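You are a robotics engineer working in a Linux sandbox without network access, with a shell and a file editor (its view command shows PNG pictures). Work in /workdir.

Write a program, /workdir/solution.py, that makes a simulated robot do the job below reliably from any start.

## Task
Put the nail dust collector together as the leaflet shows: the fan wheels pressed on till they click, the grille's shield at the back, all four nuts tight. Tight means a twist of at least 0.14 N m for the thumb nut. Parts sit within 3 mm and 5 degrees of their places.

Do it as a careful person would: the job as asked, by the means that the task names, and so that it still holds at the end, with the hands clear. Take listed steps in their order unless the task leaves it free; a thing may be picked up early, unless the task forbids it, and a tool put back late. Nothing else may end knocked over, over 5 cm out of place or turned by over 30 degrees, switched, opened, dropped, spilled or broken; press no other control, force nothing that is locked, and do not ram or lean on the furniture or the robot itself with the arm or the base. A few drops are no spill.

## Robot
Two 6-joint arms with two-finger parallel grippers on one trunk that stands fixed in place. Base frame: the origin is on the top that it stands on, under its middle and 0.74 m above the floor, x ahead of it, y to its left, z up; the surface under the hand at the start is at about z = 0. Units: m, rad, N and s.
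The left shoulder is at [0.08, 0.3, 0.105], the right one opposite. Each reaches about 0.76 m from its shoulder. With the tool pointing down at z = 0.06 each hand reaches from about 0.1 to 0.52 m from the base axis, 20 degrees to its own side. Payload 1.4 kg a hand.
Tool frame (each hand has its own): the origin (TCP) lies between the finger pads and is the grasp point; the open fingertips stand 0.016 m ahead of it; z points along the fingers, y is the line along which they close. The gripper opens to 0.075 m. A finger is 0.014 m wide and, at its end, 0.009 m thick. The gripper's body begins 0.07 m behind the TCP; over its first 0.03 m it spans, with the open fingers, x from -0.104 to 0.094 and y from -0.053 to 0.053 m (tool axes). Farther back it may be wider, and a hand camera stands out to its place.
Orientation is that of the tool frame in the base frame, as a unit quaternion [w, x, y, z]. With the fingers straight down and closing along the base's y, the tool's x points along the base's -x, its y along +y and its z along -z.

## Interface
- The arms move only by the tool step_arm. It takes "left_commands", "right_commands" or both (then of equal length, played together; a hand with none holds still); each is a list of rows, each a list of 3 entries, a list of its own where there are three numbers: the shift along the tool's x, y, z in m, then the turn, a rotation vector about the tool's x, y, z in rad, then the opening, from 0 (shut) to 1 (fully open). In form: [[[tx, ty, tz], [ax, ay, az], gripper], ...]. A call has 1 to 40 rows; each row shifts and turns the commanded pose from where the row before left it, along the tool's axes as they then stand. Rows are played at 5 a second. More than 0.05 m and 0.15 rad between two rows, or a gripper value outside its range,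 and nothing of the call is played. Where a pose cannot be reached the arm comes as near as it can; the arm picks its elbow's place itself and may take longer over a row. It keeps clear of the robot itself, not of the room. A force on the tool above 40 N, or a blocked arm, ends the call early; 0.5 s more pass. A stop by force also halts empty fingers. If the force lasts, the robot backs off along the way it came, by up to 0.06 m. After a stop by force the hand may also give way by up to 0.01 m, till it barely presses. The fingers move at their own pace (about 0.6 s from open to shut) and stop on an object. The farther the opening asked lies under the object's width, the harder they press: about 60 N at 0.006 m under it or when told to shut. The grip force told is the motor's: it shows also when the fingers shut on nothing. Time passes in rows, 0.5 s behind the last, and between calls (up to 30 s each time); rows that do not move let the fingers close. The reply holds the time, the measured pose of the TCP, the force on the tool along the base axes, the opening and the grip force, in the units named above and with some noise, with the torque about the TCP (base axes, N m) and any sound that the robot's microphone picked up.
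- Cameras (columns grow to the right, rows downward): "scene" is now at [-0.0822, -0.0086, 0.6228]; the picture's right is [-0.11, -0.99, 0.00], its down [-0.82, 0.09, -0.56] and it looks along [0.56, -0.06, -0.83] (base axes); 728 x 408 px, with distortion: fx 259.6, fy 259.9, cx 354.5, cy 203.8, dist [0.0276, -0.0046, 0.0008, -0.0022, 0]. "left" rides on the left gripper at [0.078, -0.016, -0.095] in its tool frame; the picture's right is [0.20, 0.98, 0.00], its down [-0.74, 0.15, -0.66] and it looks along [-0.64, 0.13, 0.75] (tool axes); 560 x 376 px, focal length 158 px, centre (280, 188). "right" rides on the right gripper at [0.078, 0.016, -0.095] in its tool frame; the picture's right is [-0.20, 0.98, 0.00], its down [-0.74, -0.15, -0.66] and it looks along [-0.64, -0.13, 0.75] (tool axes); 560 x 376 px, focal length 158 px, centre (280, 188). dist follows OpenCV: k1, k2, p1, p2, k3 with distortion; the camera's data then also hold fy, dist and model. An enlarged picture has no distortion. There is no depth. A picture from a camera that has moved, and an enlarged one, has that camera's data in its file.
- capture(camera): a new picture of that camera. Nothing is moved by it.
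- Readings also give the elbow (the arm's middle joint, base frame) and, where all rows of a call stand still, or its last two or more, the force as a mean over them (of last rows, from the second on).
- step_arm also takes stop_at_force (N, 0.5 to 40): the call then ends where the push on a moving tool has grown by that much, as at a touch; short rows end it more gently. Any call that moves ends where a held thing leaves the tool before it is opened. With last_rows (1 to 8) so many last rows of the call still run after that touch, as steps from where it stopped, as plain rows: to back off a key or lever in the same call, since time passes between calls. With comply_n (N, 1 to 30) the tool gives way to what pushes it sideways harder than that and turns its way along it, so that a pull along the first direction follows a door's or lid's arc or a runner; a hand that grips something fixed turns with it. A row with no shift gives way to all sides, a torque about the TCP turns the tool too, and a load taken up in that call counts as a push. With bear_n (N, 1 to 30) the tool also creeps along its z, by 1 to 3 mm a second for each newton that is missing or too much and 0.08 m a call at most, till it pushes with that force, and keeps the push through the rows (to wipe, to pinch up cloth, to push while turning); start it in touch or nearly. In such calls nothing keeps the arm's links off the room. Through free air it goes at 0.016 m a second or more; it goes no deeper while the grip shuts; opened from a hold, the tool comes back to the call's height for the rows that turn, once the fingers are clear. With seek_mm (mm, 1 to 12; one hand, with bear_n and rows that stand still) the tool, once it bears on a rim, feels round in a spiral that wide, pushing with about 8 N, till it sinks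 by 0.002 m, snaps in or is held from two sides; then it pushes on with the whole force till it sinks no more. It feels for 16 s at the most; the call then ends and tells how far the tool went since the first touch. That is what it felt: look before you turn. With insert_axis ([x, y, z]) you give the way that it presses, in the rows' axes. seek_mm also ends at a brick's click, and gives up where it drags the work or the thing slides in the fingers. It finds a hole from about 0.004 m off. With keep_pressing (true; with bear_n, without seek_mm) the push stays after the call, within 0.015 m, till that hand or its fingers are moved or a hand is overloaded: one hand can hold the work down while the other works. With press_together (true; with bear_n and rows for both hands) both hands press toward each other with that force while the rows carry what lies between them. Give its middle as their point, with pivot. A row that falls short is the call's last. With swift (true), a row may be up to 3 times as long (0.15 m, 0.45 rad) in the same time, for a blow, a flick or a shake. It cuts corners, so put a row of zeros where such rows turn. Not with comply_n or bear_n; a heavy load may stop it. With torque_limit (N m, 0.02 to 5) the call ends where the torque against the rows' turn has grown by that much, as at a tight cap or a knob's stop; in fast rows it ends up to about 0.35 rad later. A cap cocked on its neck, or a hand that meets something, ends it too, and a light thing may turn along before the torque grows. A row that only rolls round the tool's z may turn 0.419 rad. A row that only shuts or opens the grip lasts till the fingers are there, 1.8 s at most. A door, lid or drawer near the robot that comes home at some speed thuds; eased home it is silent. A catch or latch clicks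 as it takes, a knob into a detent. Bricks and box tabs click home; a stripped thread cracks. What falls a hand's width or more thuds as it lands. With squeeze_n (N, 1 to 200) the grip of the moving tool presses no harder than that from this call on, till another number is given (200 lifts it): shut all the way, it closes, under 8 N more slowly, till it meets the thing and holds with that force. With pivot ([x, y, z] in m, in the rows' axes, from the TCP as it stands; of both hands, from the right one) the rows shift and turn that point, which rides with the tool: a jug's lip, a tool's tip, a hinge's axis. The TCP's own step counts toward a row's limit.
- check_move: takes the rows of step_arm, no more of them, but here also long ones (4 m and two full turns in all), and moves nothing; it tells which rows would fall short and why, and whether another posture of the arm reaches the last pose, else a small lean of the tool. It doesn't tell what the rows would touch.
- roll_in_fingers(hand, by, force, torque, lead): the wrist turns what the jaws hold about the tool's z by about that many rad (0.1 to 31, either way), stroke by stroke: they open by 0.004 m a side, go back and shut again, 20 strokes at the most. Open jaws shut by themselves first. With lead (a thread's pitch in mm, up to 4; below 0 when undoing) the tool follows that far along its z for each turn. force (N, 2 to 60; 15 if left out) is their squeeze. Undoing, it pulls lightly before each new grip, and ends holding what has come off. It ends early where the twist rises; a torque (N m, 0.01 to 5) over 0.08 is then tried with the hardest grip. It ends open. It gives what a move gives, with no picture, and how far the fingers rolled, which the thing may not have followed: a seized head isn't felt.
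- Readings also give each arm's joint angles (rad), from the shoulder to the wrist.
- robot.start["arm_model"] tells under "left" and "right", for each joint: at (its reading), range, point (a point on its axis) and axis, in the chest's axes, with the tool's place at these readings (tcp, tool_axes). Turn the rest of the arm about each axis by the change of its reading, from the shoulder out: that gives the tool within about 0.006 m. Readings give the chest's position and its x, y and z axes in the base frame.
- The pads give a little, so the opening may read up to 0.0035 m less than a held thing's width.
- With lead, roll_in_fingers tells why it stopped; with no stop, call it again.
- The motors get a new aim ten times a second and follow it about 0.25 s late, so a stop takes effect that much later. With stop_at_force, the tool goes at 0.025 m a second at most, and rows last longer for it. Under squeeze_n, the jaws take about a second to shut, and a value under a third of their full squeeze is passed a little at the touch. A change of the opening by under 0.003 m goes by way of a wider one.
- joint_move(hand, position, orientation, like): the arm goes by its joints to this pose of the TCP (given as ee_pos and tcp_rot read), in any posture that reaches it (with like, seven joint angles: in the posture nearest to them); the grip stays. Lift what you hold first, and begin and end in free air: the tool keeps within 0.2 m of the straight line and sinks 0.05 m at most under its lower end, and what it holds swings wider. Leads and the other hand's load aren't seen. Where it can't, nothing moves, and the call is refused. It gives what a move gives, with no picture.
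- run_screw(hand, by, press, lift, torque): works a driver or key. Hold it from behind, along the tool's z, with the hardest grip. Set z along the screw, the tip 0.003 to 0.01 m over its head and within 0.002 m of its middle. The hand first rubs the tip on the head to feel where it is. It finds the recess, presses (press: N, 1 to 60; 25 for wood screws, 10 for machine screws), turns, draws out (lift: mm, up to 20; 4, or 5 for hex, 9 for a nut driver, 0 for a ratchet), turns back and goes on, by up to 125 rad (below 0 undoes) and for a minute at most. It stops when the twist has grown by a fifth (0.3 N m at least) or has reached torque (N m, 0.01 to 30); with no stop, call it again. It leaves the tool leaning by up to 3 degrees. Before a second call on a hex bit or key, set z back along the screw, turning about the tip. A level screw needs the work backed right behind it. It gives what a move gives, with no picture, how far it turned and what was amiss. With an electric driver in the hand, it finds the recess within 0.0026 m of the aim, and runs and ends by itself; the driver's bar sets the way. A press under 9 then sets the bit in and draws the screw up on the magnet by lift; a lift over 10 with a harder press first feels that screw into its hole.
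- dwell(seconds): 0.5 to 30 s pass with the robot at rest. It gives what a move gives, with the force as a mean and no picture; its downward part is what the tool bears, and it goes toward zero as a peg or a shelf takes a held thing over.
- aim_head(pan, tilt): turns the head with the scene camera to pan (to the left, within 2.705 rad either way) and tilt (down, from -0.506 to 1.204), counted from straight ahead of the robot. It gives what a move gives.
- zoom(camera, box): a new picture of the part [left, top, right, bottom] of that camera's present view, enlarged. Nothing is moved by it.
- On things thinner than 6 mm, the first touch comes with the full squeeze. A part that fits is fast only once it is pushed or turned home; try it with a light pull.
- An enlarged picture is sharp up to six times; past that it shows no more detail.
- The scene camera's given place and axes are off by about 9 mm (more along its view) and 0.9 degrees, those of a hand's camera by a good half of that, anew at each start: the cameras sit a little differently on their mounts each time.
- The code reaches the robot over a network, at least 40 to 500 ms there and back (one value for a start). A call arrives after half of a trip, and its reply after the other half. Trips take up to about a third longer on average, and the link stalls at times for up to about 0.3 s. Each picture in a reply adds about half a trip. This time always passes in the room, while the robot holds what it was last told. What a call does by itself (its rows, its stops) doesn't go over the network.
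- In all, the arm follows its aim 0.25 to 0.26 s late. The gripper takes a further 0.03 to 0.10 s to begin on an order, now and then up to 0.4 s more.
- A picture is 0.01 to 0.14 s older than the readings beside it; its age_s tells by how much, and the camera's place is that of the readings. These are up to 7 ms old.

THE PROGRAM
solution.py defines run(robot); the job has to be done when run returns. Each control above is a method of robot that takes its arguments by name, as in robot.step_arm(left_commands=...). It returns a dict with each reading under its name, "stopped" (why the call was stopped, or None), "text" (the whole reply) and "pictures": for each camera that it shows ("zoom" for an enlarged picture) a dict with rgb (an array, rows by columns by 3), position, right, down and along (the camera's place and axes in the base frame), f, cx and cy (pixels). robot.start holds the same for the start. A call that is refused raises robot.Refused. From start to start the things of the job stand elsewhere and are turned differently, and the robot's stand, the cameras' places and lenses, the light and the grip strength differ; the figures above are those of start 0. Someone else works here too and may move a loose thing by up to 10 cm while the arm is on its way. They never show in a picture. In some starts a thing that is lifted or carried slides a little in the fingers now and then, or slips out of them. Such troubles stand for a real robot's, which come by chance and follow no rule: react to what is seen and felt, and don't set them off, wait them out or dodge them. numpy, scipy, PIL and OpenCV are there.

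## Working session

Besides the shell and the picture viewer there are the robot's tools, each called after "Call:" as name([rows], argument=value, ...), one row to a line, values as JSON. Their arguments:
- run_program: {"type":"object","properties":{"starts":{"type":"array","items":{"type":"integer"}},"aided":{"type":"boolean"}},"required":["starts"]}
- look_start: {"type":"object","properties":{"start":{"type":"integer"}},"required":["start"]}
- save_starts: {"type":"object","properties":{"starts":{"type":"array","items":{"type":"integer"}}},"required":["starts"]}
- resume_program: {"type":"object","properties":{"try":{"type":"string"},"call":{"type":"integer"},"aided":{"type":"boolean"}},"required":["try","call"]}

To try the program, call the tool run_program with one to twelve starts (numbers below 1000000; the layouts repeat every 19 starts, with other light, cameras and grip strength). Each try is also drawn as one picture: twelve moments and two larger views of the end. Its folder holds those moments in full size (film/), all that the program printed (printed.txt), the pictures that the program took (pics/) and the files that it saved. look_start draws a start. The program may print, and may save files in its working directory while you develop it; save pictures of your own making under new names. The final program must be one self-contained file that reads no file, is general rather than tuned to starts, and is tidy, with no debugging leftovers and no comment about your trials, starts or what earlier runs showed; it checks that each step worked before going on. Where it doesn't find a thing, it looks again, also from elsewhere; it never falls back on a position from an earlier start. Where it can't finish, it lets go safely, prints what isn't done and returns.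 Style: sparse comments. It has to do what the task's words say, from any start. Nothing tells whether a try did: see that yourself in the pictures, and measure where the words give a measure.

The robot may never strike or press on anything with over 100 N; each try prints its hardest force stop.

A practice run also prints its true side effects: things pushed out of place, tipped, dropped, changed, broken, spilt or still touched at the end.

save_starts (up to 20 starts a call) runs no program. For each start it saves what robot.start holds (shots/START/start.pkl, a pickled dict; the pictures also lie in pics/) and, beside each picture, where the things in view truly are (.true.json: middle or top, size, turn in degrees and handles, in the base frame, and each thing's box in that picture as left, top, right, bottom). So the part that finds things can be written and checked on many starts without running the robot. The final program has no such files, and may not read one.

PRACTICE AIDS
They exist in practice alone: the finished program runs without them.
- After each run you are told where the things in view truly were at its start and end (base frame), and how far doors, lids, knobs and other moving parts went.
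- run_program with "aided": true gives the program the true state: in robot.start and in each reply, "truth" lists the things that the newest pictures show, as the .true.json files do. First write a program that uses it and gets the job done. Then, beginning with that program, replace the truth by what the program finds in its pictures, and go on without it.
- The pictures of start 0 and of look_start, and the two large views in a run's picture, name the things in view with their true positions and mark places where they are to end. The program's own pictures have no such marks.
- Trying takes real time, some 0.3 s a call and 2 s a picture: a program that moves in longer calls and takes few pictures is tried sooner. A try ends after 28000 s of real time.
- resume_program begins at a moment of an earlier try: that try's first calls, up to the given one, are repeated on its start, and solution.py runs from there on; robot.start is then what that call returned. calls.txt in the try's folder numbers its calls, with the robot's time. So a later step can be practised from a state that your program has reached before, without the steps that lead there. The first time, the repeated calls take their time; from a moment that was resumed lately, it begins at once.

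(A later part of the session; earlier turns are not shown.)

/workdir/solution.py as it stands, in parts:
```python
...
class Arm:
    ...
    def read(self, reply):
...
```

```bash
cd /workdir && python3 dev/mk.py && wc -l solution.py src/*.py && python3 -c "import ast;ast.parse(open('solution.py').read())" && cat dev/mk.py && cat dev/hook.py
```

```text
  2231 solution.py
   209 src/s1_geom.py
   156 src/s2_shapes.py
   128 src/s3_view.py
   185 src/s4_arm.py
   112 src/s5_world.py
    99 src/s6_calib.py
   202 src/s7_spot.py
   230 src/s8_plan.py
   412 src/s9_job.py
   414 src/t1_fit.py
  4378 total
import sys,glob,base64
DEV={};extra=''
for a in sys.argv[1:]:
    k,v=a.split('=')
    if k=='state': DEV[k]=base64.b64encode(open(v,'rb').read()).decode()
    elif k=='exp': extra=open(v).read()
    else: DEV[k]=eval(v)
s=''.join(open(f).read() for f in sorted(glob.glob('/workdir/src/[st][1-9]*.py')))
open('/workdir/solution.py','w').write(s+f'\n\nDEV = {DEV!r}\n'+open('/workdir/dev/hook.py').read()+extra)


import pickle as _pickle, time as _time, base64 as _b64, zlib as _zlib, traceback as _tb
np.set_printoptions(precision=1, suppress=True, linewidth=200)
MMDEG = np.repeat([MM, DEG], 3)
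class Logged:
    def __init__(s, robot, n=0):
        s._r = robot; s.start = robot.start; s.Refused = robot.Refused; s.n = n; s.clock = 0; s.log = []
    def __getattr__(s, name):
        f = getattr(s._r, name)
        def g(**k):
            s.n += 1
            if s.clock > DEV.get('limit', 3400): raise KeyboardInterrupt
            r = f(**k); s.clock = r.get('clock', s.clock)
            s.log.append((s.n, name, k, {a: b for a, b in r.items() if a != 'pictures'}))
            if r.get('stopped'): note('STOPPED', name, r['stopped'])
            for line in r['text'].split('\n'):
                if 'thud' in line or 'crack' in line: note('HEARD', line)
            return r
        return g
_L = None
_file = open('log.txt', 'w')
_count = [0]
def note(*a, pic=None):
    tag = ''
    if pic:
        view, shape, T = pic; im = view.rgb.copy(); _count[0] += 1
        im[(view.mask > 0) & (cv2.erode(view.mask, np.ones((3, 3))) == 0)] = (0, 255, 255)
        try:
            for p in view.visible(shape, T, (), 5)[1]: cv2.circle(im, tuple(np.rint(p * 16).astype(int)), 9, (255, 0, 0), -1, cv2.LINE_AA, 4)
        except Exception: pass
        tag = f'#{_count[0]}'; cv2.imwrite(f'o{_count[0]:03d}.jpg', im[..., ::-1], [cv2.IMWRITE_JPEG_QUALITY, 90])
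        if DEV.get('views', 1): _views.append((_count[0], _L.n, view.T, view.f, view.centre, T, _job and _job.arm.gap, _job and _job.arm.mount))
    print(f'{_L.n} {_L.clock:.0f}s', *a, tag, file=_file, flush=True)
_views = []
_job = None
def checkpoint(job):
    robot = job.robot; job.robot = job.arm.robot = None; reply = job.arm.reply; job.arm.reply = {k: v for k, v in reply.items() if k != 'pictures'}
    def plain(o, seen):
        if isinstance(o, (Eyes, Arm, Calibration, Thing)):
            if id(o) in seen: return ('@ref', seen[id(o)])
            seen[id(o)] = len(seen); k = seen[id(o)]
            return ('@obj', type(o).__name__, k, {a: plain(b, seen) for a, b in o.__dict__.items() if a != 'shape'})
        if isinstance(o, list): return [plain(x, seen) for x in o]
        if isinstance(o, dict): return {a: plain(b, seen) for a, b in o.items()}
        return o
    whole = {k: (v if k != 'rgb' else v * 0) for k, v in robot.start['pictures']['right'].items()}
    open(f'state{_L.n}.z', 'wb').write(_zlib.compress(_pickle.dumps((_L.n, plain(job, {}), whole)), 9))
    job.robot = job.arm.robot = robot
    note('CHECKPOINT', len(job.seated))
    if 13 - len(job.todo()) >= DEV.get('until', 99): raise KeyboardInterrupt
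def _restore(o, seen):
    if isinstance(o, tuple) and o and isinstance(o[0], str) and o[0] == '@ref': return seen[o[1]]
    if isinstance(o, tuple) and o and isinstance(o[0], str) and o[0] == '@obj':
        x = seen[o[2]] = object.__new__(globals()[o[1]])
        for a, b in o[3].items(): setattr(x, a, _restore(b, seen))
        if o[1] == 'Thing': x.shape = SHAPES[x.kind]
        return x
    if isinstance(o, list): return [_restore(x, seen) for x in o]
    if isinstance(o, dict): return {a: _restore(b, seen) for a, b in o.items()}
    return o
def run(robot):
    global _L, _job
    t = _time.time(); _L = Logged(robot)
    if DEV.get('state'):
        _L.n, state, whole = _pickle.loads(_zlib.decompress(_b64.b64decode(DEV['state'])))
        _L.start = dict(robot.start, pictures={'right': whole})
        _job = _restore(state, {}); _job.robot = _job.arm.robot = _L; _job.calibration.apply()
        _job.arm.heard = ''
        if not hasattr(_job, 'troubles'): _job.troubles, _job.random, _job.source = 0, np.random.default_rng(0), None
        if not hasattr(_job, 'ready'):
            _job.ready = True
            for x in _job.things: x.fast = x.seat is not None; x.turned = 0.
    else:
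        _job = Job(_L)
    try: (experiment if 'experiment' in globals() else Job.work)(_job)
    except KeyboardInterrupt: pass
    except Exception:
        note(_tb.format_exc()); print(_tb.format_exc()[-300:])
    finally:
        _pickle.dump((_L.log, _views), open('log.pkl', 'wb')); note('real', round(_time.time() - t), 'cpu', round(_time.process_time()))
```

Call:
run_program(starts=[29,31,34,35,36,37,44,38,39,40,41,42], aided=true)

```text
start 29: the program ran to its end; ended at 1247 s after 814 calls; force stops 1, the hardest at 40 N; side effects: none; picture: runs/040_start29/film.png
truly, at the start (base frame, m): dust collector case middle [0.52, -0.291, 0.041], turned 139.0 degrees; fan motor middle [0.377, -0.029, 0.014], turned 145.0 degrees; pleated filter middle [0.606, -0.485, 0.011], turned 137.0 degrees; fan motor middle [0.413, -0.081, 0.014], turned 110.0 degrees; pleated filter middle [0.707, -0.567, 0.011], turned 154.0 degrees; fan guard middle [0.566, -0.709, 0.011], turned 65.0 degrees; top grille middle [0.406, -0.434, 0.014], turned 134.0 degrees; wrist rest middle [0.752, -0.429, 0.018], turned -57.0 degrees; fan wheel middle [0.275, -0.243, 0.008], turned -137.0 degrees; fan wheel middle [0.165, -0.15, 0.008], turned 71.0 degrees; thumb nut middle [0.364, -0.159, 0.008], turned 47.0 degrees; thumb nut middle [0.273, -0.133, 0.008], turned -16.0 degrees; thumb nut middle [0.231, -0.059, 0.008], turned -81.0 degrees; thumb nut middle [0.309, -0.003, 0.008], turned 110.0 degrees; bamboo tray middle [0.323, 0.356, 0.015], turned 45.0 degrees; dust collector leaflet middle [0.279, -0.563, 0.133], turned 135.0 degrees
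truly, at the end (base frame, m): dust collector case middle [0.255, -0.027, 0.041], turned 145.0 degrees; fan motor middle [0.273, -0.077, 0.021], turned -78.0 degrees; pleated filter middle [0.273, -0.076, 0.056], turned 145.0 degrees; fan motor middle [0.202, -0.027, 0.021], turned 95.0 degrees; pleated filter middle [0.201, -0.025, 0.056], turned -36.0 degrees; fan guard middle [0.237, -0.051, 0.053], turned 144.0 degrees; top grille middle [0.207, -0.17, 0.014], turned 140.0 degrees; wrist rest middle [0.752, -0.429, 0.018], turned -57.0 degrees; thumb nut middle [0.36, -0.149, 0.008], turned 40.0 degrees; thumb nut middle [0.36, -0.204, 0.008], turned -16.0 degrees; thumb nut middle [0.331, -0.301, 0.008], turned 144.0 degrees; thumb nut middle [0.288, -0.343, 0.008], turned 65.0 degrees; bamboo tray middle [0.323, 0.356, 0.015], turned 45.0 degrees
Trying again: the motor did not go in
Trying again: the grille slipped out
Trying again: the grille slipped out
Trying again: the grille slipped out
Trying again: the grille slipped out
Trying again: the grille slipped out
Trying again: the grille slipped out
Not done: grille 1, nut 1, nut 2, nut 3, nut 4, rest 1

start 31: the program ran to its end; ended at 901 s after 603 calls; force stops 0; side effects: none; picture: runs/040_start31/film.png
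truly, at the start (base frame, m): dust collector case middle [0.491, -0.278, 0.041], turned 130.0 degrees; fan motor middle [0.332, -0.036, 0.014], turned -11.0 degrees; pleated filter middle [0.498, -0.528, 0.011], turned -71.0 degrees; fan motor middle [0.563, -0.149, 0.014], turned -74.0 degrees; pleated filter middle [0.672, -0.54, 0.011], turned 147.0 degrees; fan guard middle [0.585, -0.693, 0.011], turned -139.0 degrees; top grille middle [0.366, -0.4, 0.014], turned 137.0 degrees; wrist rest middle [0.702, -0.4, 0.018], turned 136.0 degrees; fan wheel middle [0.214, -0.234, 0.008], turned 28.0 degrees; fan wheel middle [0.09, -0.144, 0.008], turned -34.0 degrees; thumb nut middle [0.295, -0.21, 0.008], turned 33.0 degrees; thumb nut middle [0.34, -0.168, 0.008], turned 171.0 degrees; thumb nut middle [0.395, -0.111, 0.008], turned 31.0 degrees; thumb nut middle [0.232, -0.146, 0.008], turned -137.0 degrees; bamboo tray middle [0.323, 0.356, 0.015], turned 45.0 degrees; dust collector leaflet middle [0.237, -0.573, 0.133], turned 139.0 degrees
truly, at the end (base frame, m): dust collector case middle [0.265, -0.013, 0.041], turned 145.0 degrees; pleated filter middle [0.498, -0.528, 0.011], turned -71.0 degrees; pleated filter middle [0.672, -0.54, 0.011], turned 147.0 degrees; fan guard middle [0.585, -0.693, 0.011], turned -139.0 degrees; top grille middle [0.366, -0.4, 0.014], turned 137.0 degrees; wrist rest middle [0.702, -0.4, 0.018], turned 136.0 degrees; fan wheel middle [0.283, -0.063, 0.033], turned 92.0 degrees; fan wheel middle [0.212, -0.013, 0.033], turned -110.0 degrees; thumb nut middle [0.295, -0.21, 0.008], turned 33.0 degrees; thumb nut middle [0.34, -0.168, 0.008], turned 171.0 degrees; thumb nut middle [0.395, -0.111, 0.008], turned 31.0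 degrees; thumb nut middle [0.232, -0.146, 0.008], turned -137.0 degrees; bamboo tray middle [0.323, 0.356, 0.015], turned 45.0 degrees
Trying again: no guard is in sight
Trying again: no guard is in sight
Trying again: no guard is in sight
Trying again: no guard is in sight
Trying again: no guard is in sight
Trying again: no guard is in sight
Not done: guard 1, filter 1, filter 2, grille 1, nut 1, nut 2, nut 3, nut 4, rest 1

start 34: the program ran to its end; ended at 2295 s after 1214 calls; force stops 0; side effects: none; picture: runs/040_start34/film.png
truly, at the start (base frame, m): dust collector case middle [0.539, -0.298, 0.041], turned 138.0 degrees; fan motor middle [0.334, -0.225, 0.014], turned -37.0 degrees; pleated filter middle [0.687, -0.483, 0.011], turned -48.0 degrees; fan motor middle [0.217, -0.22, 0.014], turned -24.0 degrees; pleated filter middle [0.744, -0.596, 0.011], turned 150.0 degrees; fan guard middle [0.605, -0.701, 0.011], turned 146.0 degrees; top grille middle [0.417, -0.479, 0.014], turned 124.0 degrees; wrist rest middle [0.787, -0.444, 0.018], turned 135.0 degrees; fan wheel middle [0.295, -0.329, 0.008], turned 177.0 degrees; fan wheel middle [0.238, -0.082, 0.008], turned -149.0 degrees; thumb nut middle [0.43, -0.192, 0.008], turned -53.0 degrees; thumb nut middle [0.373, -0.151, 0.008], turned -24.0 degrees; thumb nut middle [0.402, -0.065, 0.008], turned 76.0 degrees; thumb nut middle [0.311, -0.158, 0.008], turned 174.0 degrees; bamboo tray middle [0.323, 0.356, 0.015], turned 45.0 degrees; dust collector leaflet middle [0.296, -0.646, 0.133], turned 135.0 degrees
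truly, at the end (base frame, m): dust collector case middle [0.25, -0.026, 0.041], turned 145.0 degrees; pleated filter middle [0.268, -0.075, 0.056], turned -35.0 degrees; pleated filter middle [0.197, -0.025, 0.056], turned -35.0 degrees; fan guard middle [0.234, -0.05, 0.053], turned -35.0 degrees; top grille middle [0.234, -0.049, 0.081], turned 145.0 degrees; wrist rest middle [0.787, -0.444, 0.018], turned 135.0 degrees; thumb nut middle [0.174, 0.036, 0.078], turned -21.0 degrees; thumb nut middle [0.293, -0.136, 0.078], turned -43.0 degrees; thumb nut middle [0.132, -0.023, 0.082], turned -165.0 degrees; thumb nut middle [0.334, -0.077, 0.078], turned 178.0 degrees; bamboo tray middle [0.323, 0.356, 0.015], turned 45.0 degrees
Trying again: the fingers miss the nut
Trying again: no nut is in sight
Trying again: no nut is in sight
Trying again: no nut is in sight
Trying again: no nut is in sight
Trying again: no nut is in sight
Not done: nut 4, rest 1

start 35: the program ran to its end; ended at 1986 s after 1050 calls; force stops 0; side effects: none; picture: runs/040_start35/film.png
truly, at the start (base frame, m): dust collector case middle [0.538, -0.288, 0.041], turned -138.0 degrees; fan motor middle [0.464, -0.183, 0.014], turned -55.0 degrees; pleated filter middle [0.636, -0.51, 0.011], turned -27.0 degrees; fan motor middle [0.257, -0.109, 0.014], turned -3.0 degrees; pleated filter middle [0.741, -0.655, 0.011], turned -137.0 degrees; fan guard middle [0.516, -0.742, 0.011], turned -83.0 degrees; top grille middle [0.397, -0.466, 0.014], turned 122.0 degrees; wrist rest middle [0.746, -0.404, 0.018], turned 140.0 degrees; fan wheel middle [0.187, -0.298, 0.008], turned 151.0 degrees; fan wheel middle [0.116, -0.185, 0.008], turned -117.0 degrees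; thumb nut middle [0.335, -0.12, 0.008], turned 156.0 degrees; thumb nut middle [0.398, -0.119, 0.008], turned 0.0 degrees; thumb nut middle [0.444, -0.058, 0.008], turned -28.0 degrees; thumb nut middle [0.153, -0.112, 0.008], turned -179.0 degrees; bamboo tray middle [0.323, 0.356, 0.015], turned 45.0 degrees; dust collector leaflet middle [0.224, -0.56, 0.133], turned 135.0 degrees
truly, at the end (base frame, m): dust collector case middle [0.254, -0.03, 0.041], turned 145.0 degrees; pleated filter middle [0.272, -0.08, 0.056], turned 145.0 degrees; pleated filter middle [0.2, -0.029, 0.056], turned -35.0 degrees; fan guard middle [0.237, -0.053, 0.053], turned -35.0 degrees; top grille middle [0.237, -0.053, 0.081], turned 145.0 degrees; wrist rest middle [0.746, -0.404, 0.018], turned 140.0 degrees; thumb nut middle [0.296, -0.141, 0.078], turned 145.0 degrees; thumb nut middle [0.178, 0.032, 0.078], turned 18.0 degrees; thumb nut middle [0.136, -0.027, 0.082], turned -14.0 degrees; thumb nut middle [0.338, -0.082, 0.078], turned -76.0 degrees; bamboo tray middle [0.323, 0.356, 0.015], turned 45.0 degrees
Trying again: the arm was stopped: stopped in row 10 (right hand): the held thing left the tool; the commanded pose is now the measured one
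Trying again: the fingers miss the nut
Trying again: the case is not in sight
Trying again: the case is not in sight
Trying again: the case is not in sight
Trying again: the case is not in sight
Trying again: the case is not in sight
Not done: nut 4, rest 1

start 36: the program ran to its end; ended at 2353 s after 1092 calls; force stops 0; side effects: none; picture: runs/040_start36/film.png
truly, at the start (base frame, m): dust collector case middle [0.555, -0.28, 0.041], turned -44.0 degrees; fan motor middle [0.347, -0.239, 0.014], turned -19.0 degrees; pleated filter middle [0.611, -0.485, 0.011], turned 144.0 degrees; fan motor middle [0.264, 0.062, 0.014], turned -173.0 degrees; pleated filter middle [0.722, -0.597, 0.011], turned -37.0 degrees; fan guard middle [0.584, -0.678, 0.011], turned 137.0 degrees; top grille middle [0.399, -0.463, 0.014], turned 134.0 degrees; wrist rest middle [0.723, -0.44, 0.018], turned 140.0 degrees; fan wheel middle [0.247, -0.321, 0.008], turned 160.0 degrees; fan wheel middle [0.182, -0.206, 0.008], turned 158.0 degrees; thumb nut middle [0.433, -0.179, 0.008], turned 4.0 degrees; thumb nut middle [0.356, -0.095, 0.008], turned 30.0 degrees; thumb nut middle [0.405, -0.132, 0.008], turned 144.0 degrees; thumb nut middle [0.366, -0.024, 0.008], turned 82.0 degrees; bamboo tray middle [0.323, 0.356, 0.015], turned 45.0 degrees; dust collector leaflet middle [0.205, -0.556, 0.133], turned 125.0 degrees
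truly, at the end (base frame, m): dust collector case middle [0.232, -0.098, 0.041], turned -41.0 degrees; pleated filter middle [0.218, -0.047, 0.056], turned -40.0 degrees; pleated filter middle [0.283, -0.103, 0.056], turned 139.0 degrees; fan guard middle [0.252, -0.074, 0.053], turned 139.0 degrees; top grille middle [0.251, -0.076, 0.081], turned -41.0 degrees; wrist rest middle [0.194, -0.141, 0.063], turned -41.0 degrees; thumb nut middle [0.302, -0.167, 0.078], turned -8.0 degrees; thumb nut middle [0.154, -0.038, 0.078], turned -12.0 degrees; thumb nut middle [0.201, 0.016, 0.078], turned 168.0 degrees; thumb nut middle [0.349, -0.112, 0.078], turned 45.0 degrees; bamboo tray middle [0.323, 0.356, 0.015], turned 45.0 degrees
Trying again: the fingers missed the wheel
Done.

start 37: the program ran to its end; ended at 2817 s after 1671 calls; force stops 0; side effects: none; picture: runs/040_start37/film.png
truly, at the start (base frame, m): dust collector case middle [0.475, -0.272, 0.041], turned 136.0 degrees; fan motor middle [0.233, -0.043, 0.014], turned -86.0 degrees; pleated filter middle [0.604, -0.419, 0.011], turned -92.0 degrees; fan motor middle [0.343, -0.08, 0.014], turned -175.0 degrees; pleated filter middle [0.715, -0.522, 0.011], turned 147.0 degrees; fan guard middle [0.555, -0.591, 0.011], turned 134.0 degrees; top grille middle [0.363, -0.386, 0.014], turned 135.0 degrees; wrist rest middle [0.738, -0.402, 0.018], turned 133.0 degrees; fan wheel middle [0.244, -0.233, 0.008], turned 164.0 degrees; fan wheel middle [0.146, -0.16, 0.008], turned 115.0 degrees; thumb nut middle [0.435, -0.096, 0.008], turned -134.0 degrees; thumb nut middle [0.377, -0.14, 0.008], turned 65.0 degrees; thumb nut middle [0.395, -0.052, 0.008], turned -142.0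 degrees; thumb nut middle [0.105, -0.063, 0.008], turned 100.0 degrees; bamboo tray middle [0.288, 0.391, 0.015], turned 45.0 degrees; dust collector leaflet middle [0.294, -0.578, 0.133], turned 140.0 degrees
truly, at the end (base frame, m): dust collector case middle [0.25, -0.027, 0.041], turned 143.0 degrees; pleated filter middle [0.266, -0.078, 0.056], turned -37.0 degrees; pleated filter middle [0.195, -0.025, 0.056], turned -37.0 degrees; fan guard middle [0.231, -0.051, 0.053], turned -37.0 degrees; top grille middle [0.233, -0.051, 0.081], turned 143.0 degrees; wrist rest middle [0.284, 0.018, 0.063], turned -37.0 degrees; thumb nut middle [0.132, -0.021, 0.078], turned -117.0 degrees; thumb nut middle [0.289, -0.139, 0.078], turned 57.0 degrees; thumb nut middle [0.175, 0.037, 0.078], turned 83.0 degrees; thumb nut middle [0.332, -0.081, 0.078], turned -93.0 degrees; bamboo tray middle [0.288, 0.391, 0.015], turned 45.0 degrees
Trying again: the fingers missed the nut
Trying again: the fingers miss the nut
Trying again: the fingers miss the nut
Trying again: the fingers miss the nut
Done.

start 44: the program ran to its end; ended at 2128 s after 1122 calls; force stops 0; side effects: none; picture: runs/040_start44/film.png
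truly, at the start (base frame, m): dust collector case middle [0.546, -0.279, 0.041], turned 142.0 degrees; fan motor middle [0.339, -0.228, 0.014], turned 154.0 degrees; fan motor middle [0.268, -0.21, 0.014], turned -57.0 degrees; pleated filter middle [0.534, -0.533, 0.011], turned 49.0 degrees; fan guard middle [0.562, -0.698, 0.011], turned 25.0 degrees; top grille middle [0.371, -0.426, 0.014], turned 146.0 degrees; wrist rest middle [0.756, -0.564, 0.018], turned 92.0 degrees; fan wheel middle [0.209, -0.328, 0.008], turned 145.0 degrees; fan wheel middle [0.132, -0.116, 0.008], turned 110.0 degrees; thumb nut middle [0.464, -0.134, 0.008], turned 174.0 degrees; thumb nut middle [0.374, -0.183, 0.008], turned 75.0 degrees; thumb nut middle [0.349, -0.083, 0.008], turned 41.0 degrees; thumb nut middle [0.27, -0.044, 0.008], turned 110.0 degrees; bamboo tray middle [0.323, 0.356, 0.015], turned 45.0 degrees; dust collector leaflet middle [0.228, -0.588, 0.133], turned 134.0 degrees
truly, at the end (base frame, m): dust collector case middle [0.274, -0.046, 0.041], turned 140.0 degrees; pleated filter middle [0.221, -0.041, 0.056], turned 139.0 degrees; pleated filter middle [0.288, -0.097, 0.056], turned 140.0 degrees; fan guard middle [0.256, -0.069, 0.053], turned 140.0 degrees; top grille middle [0.254, -0.068, 0.081], turned 140.0 degrees; wrist rest middle [0.31, -0.002, 0.063], turned 140.0 degrees; thumb nut middle [0.156, -0.033, 0.078], turned 171.0 degrees; thumb nut middle [0.203, 0.022, 0.078], turned 114.0 degrees; thumb nut middle [0.353, -0.104, 0.078], turned 4.0 degrees; thumb nut middle [0.306, -0.159, 0.078], turned -57.0 degrees; bamboo tray middle [0.323, 0.356, 0.015], turned 45.0 degrees
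Done.

start 38: the program ran to its end; ended at 2295 s after 1233 calls; force stops 0; side effects: none; picture: runs/040_start38/film.png
truly, at the start (base frame, m): dust collector case middle [0.462, -0.209, 0.041], turned 126.0 degrees; fan motor middle [0.199, 0.094, 0.014], turned -146.0 degrees; pleated filter middle [0.559, -0.426, 0.011], turned 159.0 degrees; fan motor middle [0.414, -0.035, 0.014], turned -135.0 degrees; pleated filter middle [0.664, -0.529, 0.011], turned -85.0 degrees; fan guard middle [0.527, -0.61, 0.011], turned 111.0 degrees; top grille middle [0.3, -0.36, 0.014], turned 141.0 degrees; wrist rest middle [0.699, -0.346, 0.018], turned -41.0 degrees; fan wheel middle [0.222, -0.117, 0.008], turned -24.0 degrees; fan wheel middle [0.022, -0.155, 0.008], turned -162.0 degrees; thumb nut middle [0.325, -0.113, 0.008], turned 148.0 degrees; thumb nut middle [0.347, -0.068, 0.008], turned 141.0 degrees; thumb nut middle [0.302, -0.003, 0.008], turned -36.0 degrees; thumb nut middle [0.202, -0.018, 0.008], turned -24.0 degrees; bamboo tray middle [0.252, 0.426, 0.015], turned 45.0 degrees; dust collector leaflet middle [0.198, -0.566, 0.133], turned 130.0 degrees
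truly, at the end (base frame, m): dust collector case middle [0.314, -0.127, 0.041], turned 119.0 degrees; pleated filter middle [0.31, -0.179, 0.056], turned -61.0 degrees; fan motor middle [0.268, -0.104, 0.021], turned -44.0 degrees; pleated filter middle [0.268, -0.104, 0.056], turned -61.0 degrees; fan guard middle [0.289, -0.142, 0.053], turned 119.0 degrees; top grille middle [0.29, -0.142, 0.081], turned 119.0 degrees; wrist rest middle [0.364, -0.099, 0.063], turned 119.0 degrees; thumb nut middle [0.272, -0.038, 0.078], turned 69.0 degrees; thumb nut middle [0.209, -0.074, 0.078], turned 136.0 degrees; thumb nut middle [0.305, -0.244, 0.078], turned -82.0 degrees; thumb nut middle [0.368, -0.209, 0.078], turned -72.0 degrees; bamboo tray middle [0.252, 0.426, 0.015], turned 45.0 degrees
Done.

start 39: the program ran to its end; ended at 697 s after 359 calls; force stops 0; side effects: none; picture: runs/040_start39/film.png
truly, at the start (base frame, m): dust collector case middle [0.48, -0.216, 0.041], turned 142.0 degrees; pleated filter middle [0.565, -0.407, 0.011], turned 146.0 degrees; fan motor middle [0.332, -0.06, 0.014], turned 15.0 degrees; pleated filter middle [0.656, -0.507, 0.011], turned -151.0 degrees; fan guard middle [0.518, -0.565, 0.011], turned 131.0 degrees; top grille middle [0.345, -0.354, 0.014], turned 137.0 degrees; wrist rest middle [0.683, -0.349, 0.018], turned -55.0 degrees; fan wheel middle [0.171, -0.205, 0.008], turned 132.0 degrees; fan wheel middle [0.099, -0.039, 0.008], turned 136.0 degrees; thumb nut middle [0.39, -0.093, 0.008], turned 75.0 degrees; thumb nut middle [0.282, -0.213, 0.008], turned 42.0 degrees; thumb nut middle [0.304, 0.033, 0.008], turned 163.0 degrees; thumb nut middle [0.18, -0.008, 0.008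], turned 98.0 degrees; bamboo tray middle [0.252, 0.426, 0.015], turned 45.0 degrees; dust collector leaflet middle [0.249, -0.604, 0.133], turned 134.0 degrees
truly, at the end (base frame, m): dust collector case middle [0.318, -0.086, 0.041], turned 141.0 degrees; fan motor middle [0.143, -0.325, 0.014], turned -25.0 degrees; pleated filter middle [0.565, -0.407, 0.011], turned 146.0 degrees; fan motor middle [0.333, -0.136, 0.021], turned 123.0 degrees; pleated filter middle [0.656, -0.507, 0.011], turned -151.0 degrees; fan guard middle [0.518, -0.565, 0.011], turned 131.0 degrees; top grille middle [0.345, -0.354, 0.014], turned 137.0 degrees; wrist rest middle [0.683, -0.349, 0.018], turned -55.0 degrees; fan wheel middle [0.171, -0.205, 0.008], turned 132.0 degrees; fan wheel middle [0.099, -0.039, 0.008], turned 136.0 degrees; thumb nut middle [0.131, 0.05, 0.008], turned 76.0 degrees; thumb nut middle [0.282, -0.213, 0.008], turned 42.0 degrees; thumb nut middle [0.154, 0.124, 0.008], turned -107.0 degrees; thumb nut middle [0.18, -0.008, 0.008], turned 98.0 degrees; bamboo tray middle [0.252, 0.426, 0.015], turned 45.0 degrees
Trying again: the motor is out of reach
Trying again: the motor is out of reach
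Trying again: the motor is out of reach
Trying again: the motor is out of reach
Trying again: the motor is out of reach
Trying again: the motor is out of reach
Not done: motor 2, wheel 1, wheel 2, guard 1, filter 1, filter 2, grille 1, nut 1, nut 2, nut 3, nut 4, rest 1

start 40: the program ran to its end; ended at 113 s after 71 calls; force stops 0; side effects: none; picture: runs/040_start40/film.png
truly, at the start (base frame, m): dust collector case middle [0.486, -0.269, 0.041], turned 143.0 degrees; fan motor middle [0.291, 0.009, 0.014], turned -33.0 degrees; pleated filter middle [0.548, -0.476, 0.011], turned 134.0 degrees; fan motor middle [0.264, -0.107, 0.014], turned -133.0 degrees; pleated filter middle [0.657, -0.524, 0.011], turned 145.0 degrees; fan guard middle [0.486, -0.584, 0.011], turned -54.0 degrees; top grille middle [0.317, -0.406, 0.014], turned 141.0 degrees; wrist rest middle [0.713, -0.428, 0.018], turned 135.0 degrees; fan wheel middle [0.19, -0.23, 0.008], turned -34.0 degrees; fan wheel middle [0.063, -0.103, 0.008], turned -21.0 degrees; thumb nut middle [0.348, -0.121, 0.008], turned -135.0 degrees; thumb nut middle [0.403, -0.017, 0.008], turned 113.0 degrees; thumb nut middle [0.231, -0.154, 0.008], turned -58.0 degrees; thumb nut middle [0.171, -0.094, 0.008], turned 83.0 degrees; bamboo tray middle [0.288, 0.391, 0.015], turned 45.0 degrees; dust collector leaflet middle [0.242, -0.609, 0.133], turned 132.0 degrees
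truly, at the end (base frame, m): dust collector case middle [0.486, -0.269, 0.041], turned 143.0 degrees; fan motor middle [0.291, 0.009, 0.014], turned -33.0 degrees; pleated filter middle [0.548, -0.476, 0.011], turned 134.0 degrees; fan motor middle [0.264, -0.107, 0.014], turned -133.0 degrees; pleated filter middle [0.657, -0.524, 0.011], turned 145.0 degrees; fan guard middle [0.486, -0.584, 0.011], turned -54.0 degrees; top grille middle [0.317, -0.406, 0.014], turned 141.0 degrees; wrist rest middle [0.713, -0.428, 0.018], turned 135.0 degrees; fan wheel middle [0.19, -0.23, 0.008], turned -34.0 degrees; fan wheel middle [0.063, -0.103, 0.008], turned -21.0 degrees; thumb nut middle [0.348, -0.121, 0.008], turned -135.0 degrees; thumb nut middle [0.403, -0.017, 0.008], turned 113.0 degrees; thumb nut middle [0.231, -0.154, 0.008], turned -58.0 degrees; thumb nut middle [0.171, -0.094, 0.008], turned 83.0 degrees; bamboo tray middle [0.288, 0.391, 0.015], turned 45.0 degrees
Trying again: attempt to get argmax of an empty sequence
Trying again: the arm was stopped: stopped in row 14 (right hand): the arm was blocked (forearm on something outside); the commanded pose is now the measured one
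Trying again: the arm was stopped: stopped in row 4 (right hand): the arm was blocked (forearm on something outside); the commanded pose is now the measured one
Trying again: the arm was stopped: stopped in row 10 (right hand): the arm was blocked (forearm on something outside); the commanded pose is now the measured one
Trying again: the arm was stopped: stopped in row 6 (right hand): the arm was blocked (forearm on something outside); the commanded pose is now the measured one
Trying again: the arm was stopped: stopped in row 6 (right hand): the arm was blocked (forearm on something outside); the commanded pose is now the measured one
Not done: motor 1, motor 2, wheel 1, wheel 2, guard 1, filter 1, filter 2, grille 1, nut 1, nut 2, nut 3, nut 4, rest 1

start 41: the program ran to its end; ended at 2217 s after 1292 calls; force stops 0; side effects: none; picture: runs/040_start41/film.png
truly, at the start (base frame, m): dust collector case middle [0.529, -0.285, 0.041], turned 146.0 degrees; fan motor middle [0.243, 0.053, 0.014], turned -135.0 degrees; pleated filter middle [0.593, -0.497, 0.011], turned 135.0 degrees; fan motor middle [0.265, -0.099, 0.014], turned 34.0 degrees; pleated filter middle [0.687, -0.575, 0.011], turned 94.0 degrees; fan guard middle [0.537, -0.699, 0.011], turned -3.0 degrees; top grille middle [0.371, -0.415, 0.014], turned 152.0 degrees; fan wheel middle [0.292, -0.178, 0.008], turned 49.0 degrees; fan wheel middle [0.191, -0.235, 0.008], turned 115.0 degrees; thumb nut middle [0.429, -0.101, 0.008], turned -160.0 degrees; thumb nut middle [0.357, -0.127, 0.008], turned -96.0 degrees; thumb nut middle [0.254, -0.033, 0.008], turned -1.0 degrees; thumb nut middle [0.302, 0.06, 0.008], turned -150.0 degrees; bamboo tray middle [0.323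, 0.356, 0.015], turned 45.0 degrees; dust collector leaflet middle [0.206, -0.545, 0.133], turned 132.0 degrees
truly, at the end (base frame, m): dust collector case middle [0.217, -0.076, 0.041], turned 143.0 degrees; pleated filter middle [0.233, -0.126, 0.056], turned 143.0 degrees; pleated filter middle [0.165, -0.074, 0.056], turned 143.0 degrees; fan guard middle [0.199, -0.1, 0.053], turned -37.0 degrees; top grille middle [0.199, -0.1, 0.081], turned 143.0 degrees; wrist rest middle [0.252, -0.03, 0.063], turned 143.0 degrees; thumb nut middle [0.256, -0.187, 0.078], turned 173.0 degrees; thumb nut middle [0.299, -0.129, 0.078], turned -56.0 degrees; thumb nut middle [0.142, -0.012, 0.078], turned 6.0 degrees; thumb nut middle [0.099, -0.069, 0.078], turned -160.0 degrees; bamboo tray middle [0.323, 0.356, 0.015], turned 45.0 degrees
Trying again: the filter is not where it was
Trying again: the arm does not get there
Done.

start 42: the program ran to its end; ended at 2155 s after 1070 calls; force stops 0; side effects: none; picture: runs/040_start42/film.png
truly, at the start (base frame, m): dust collector case middle [0.461, -0.188, 0.041], turned 130.0 degrees; fan motor middle [0.155, -0.123, 0.014], turned -17.0 degrees; pleated filter middle [0.543, -0.391, 0.011], turned -160.0 degrees; fan motor middle [0.08, -0.149, 0.014], turned -118.0 degrees; pleated filter middle [0.651, -0.527, 0.011], turned -152.0 degrees; fan guard middle [0.47, -0.523, 0.011], turned -35.0 degrees; top grille middle [0.308, -0.373, 0.014], turned 132.0 degrees; wrist rest middle [0.713, -0.387, 0.018], turned 152.0 degrees; fan wheel middle [0.201, -0.213, 0.008], turned -135.0 degrees; fan wheel middle [0.267, -0.107, 0.008], turned 37.0 degrees; thumb nut middle [0.367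, -0.026, 0.008], turned 163.0 degrees; thumb nut middle [0.34, 0.017, 0.008], turned 134.0 degrees; thumb nut middle [0.337, -0.074, 0.008], turned -140.0 degrees; thumb nut middle [0.188, 0.023, 0.008], turned 50.0 degrees; bamboo tray middle [0.252, 0.426, 0.015], turned 45.0 degrees; dust collector leaflet middle [0.197, -0.565, 0.133], turned 130.0 degrees
truly, at the end (base frame, m): dust collector case middle [0.362, -0.163, 0.041], turned 129.0 degrees; pleated filter middle [0.366, -0.216, 0.056], turned -51.0 degrees; pleated filter middle [0.312, -0.146, 0.056], turned -51.0 degrees; fan guard middle [0.339, -0.182, 0.053], turned -51.0 degrees; top grille middle [0.34, -0.182, 0.081], turned 129.0 degrees; wrist rest middle [0.407, -0.128, 0.063], turned 129.0 degrees; thumb nut middle [0.428, -0.236, 0.078], turned 17.0 degrees; thumb nut middle [0.25, -0.127, 0.078], turned 101.0 degrees; thumb nut middle [0.306, -0.083, 0.078], turned 55.0 degrees; thumb nut middle [0.372, -0.281, 0.078], turned -45.0 degrees; bamboo tray middle [0.252, 0.426, 0.015], turned 45.0 degrees
Done.
```

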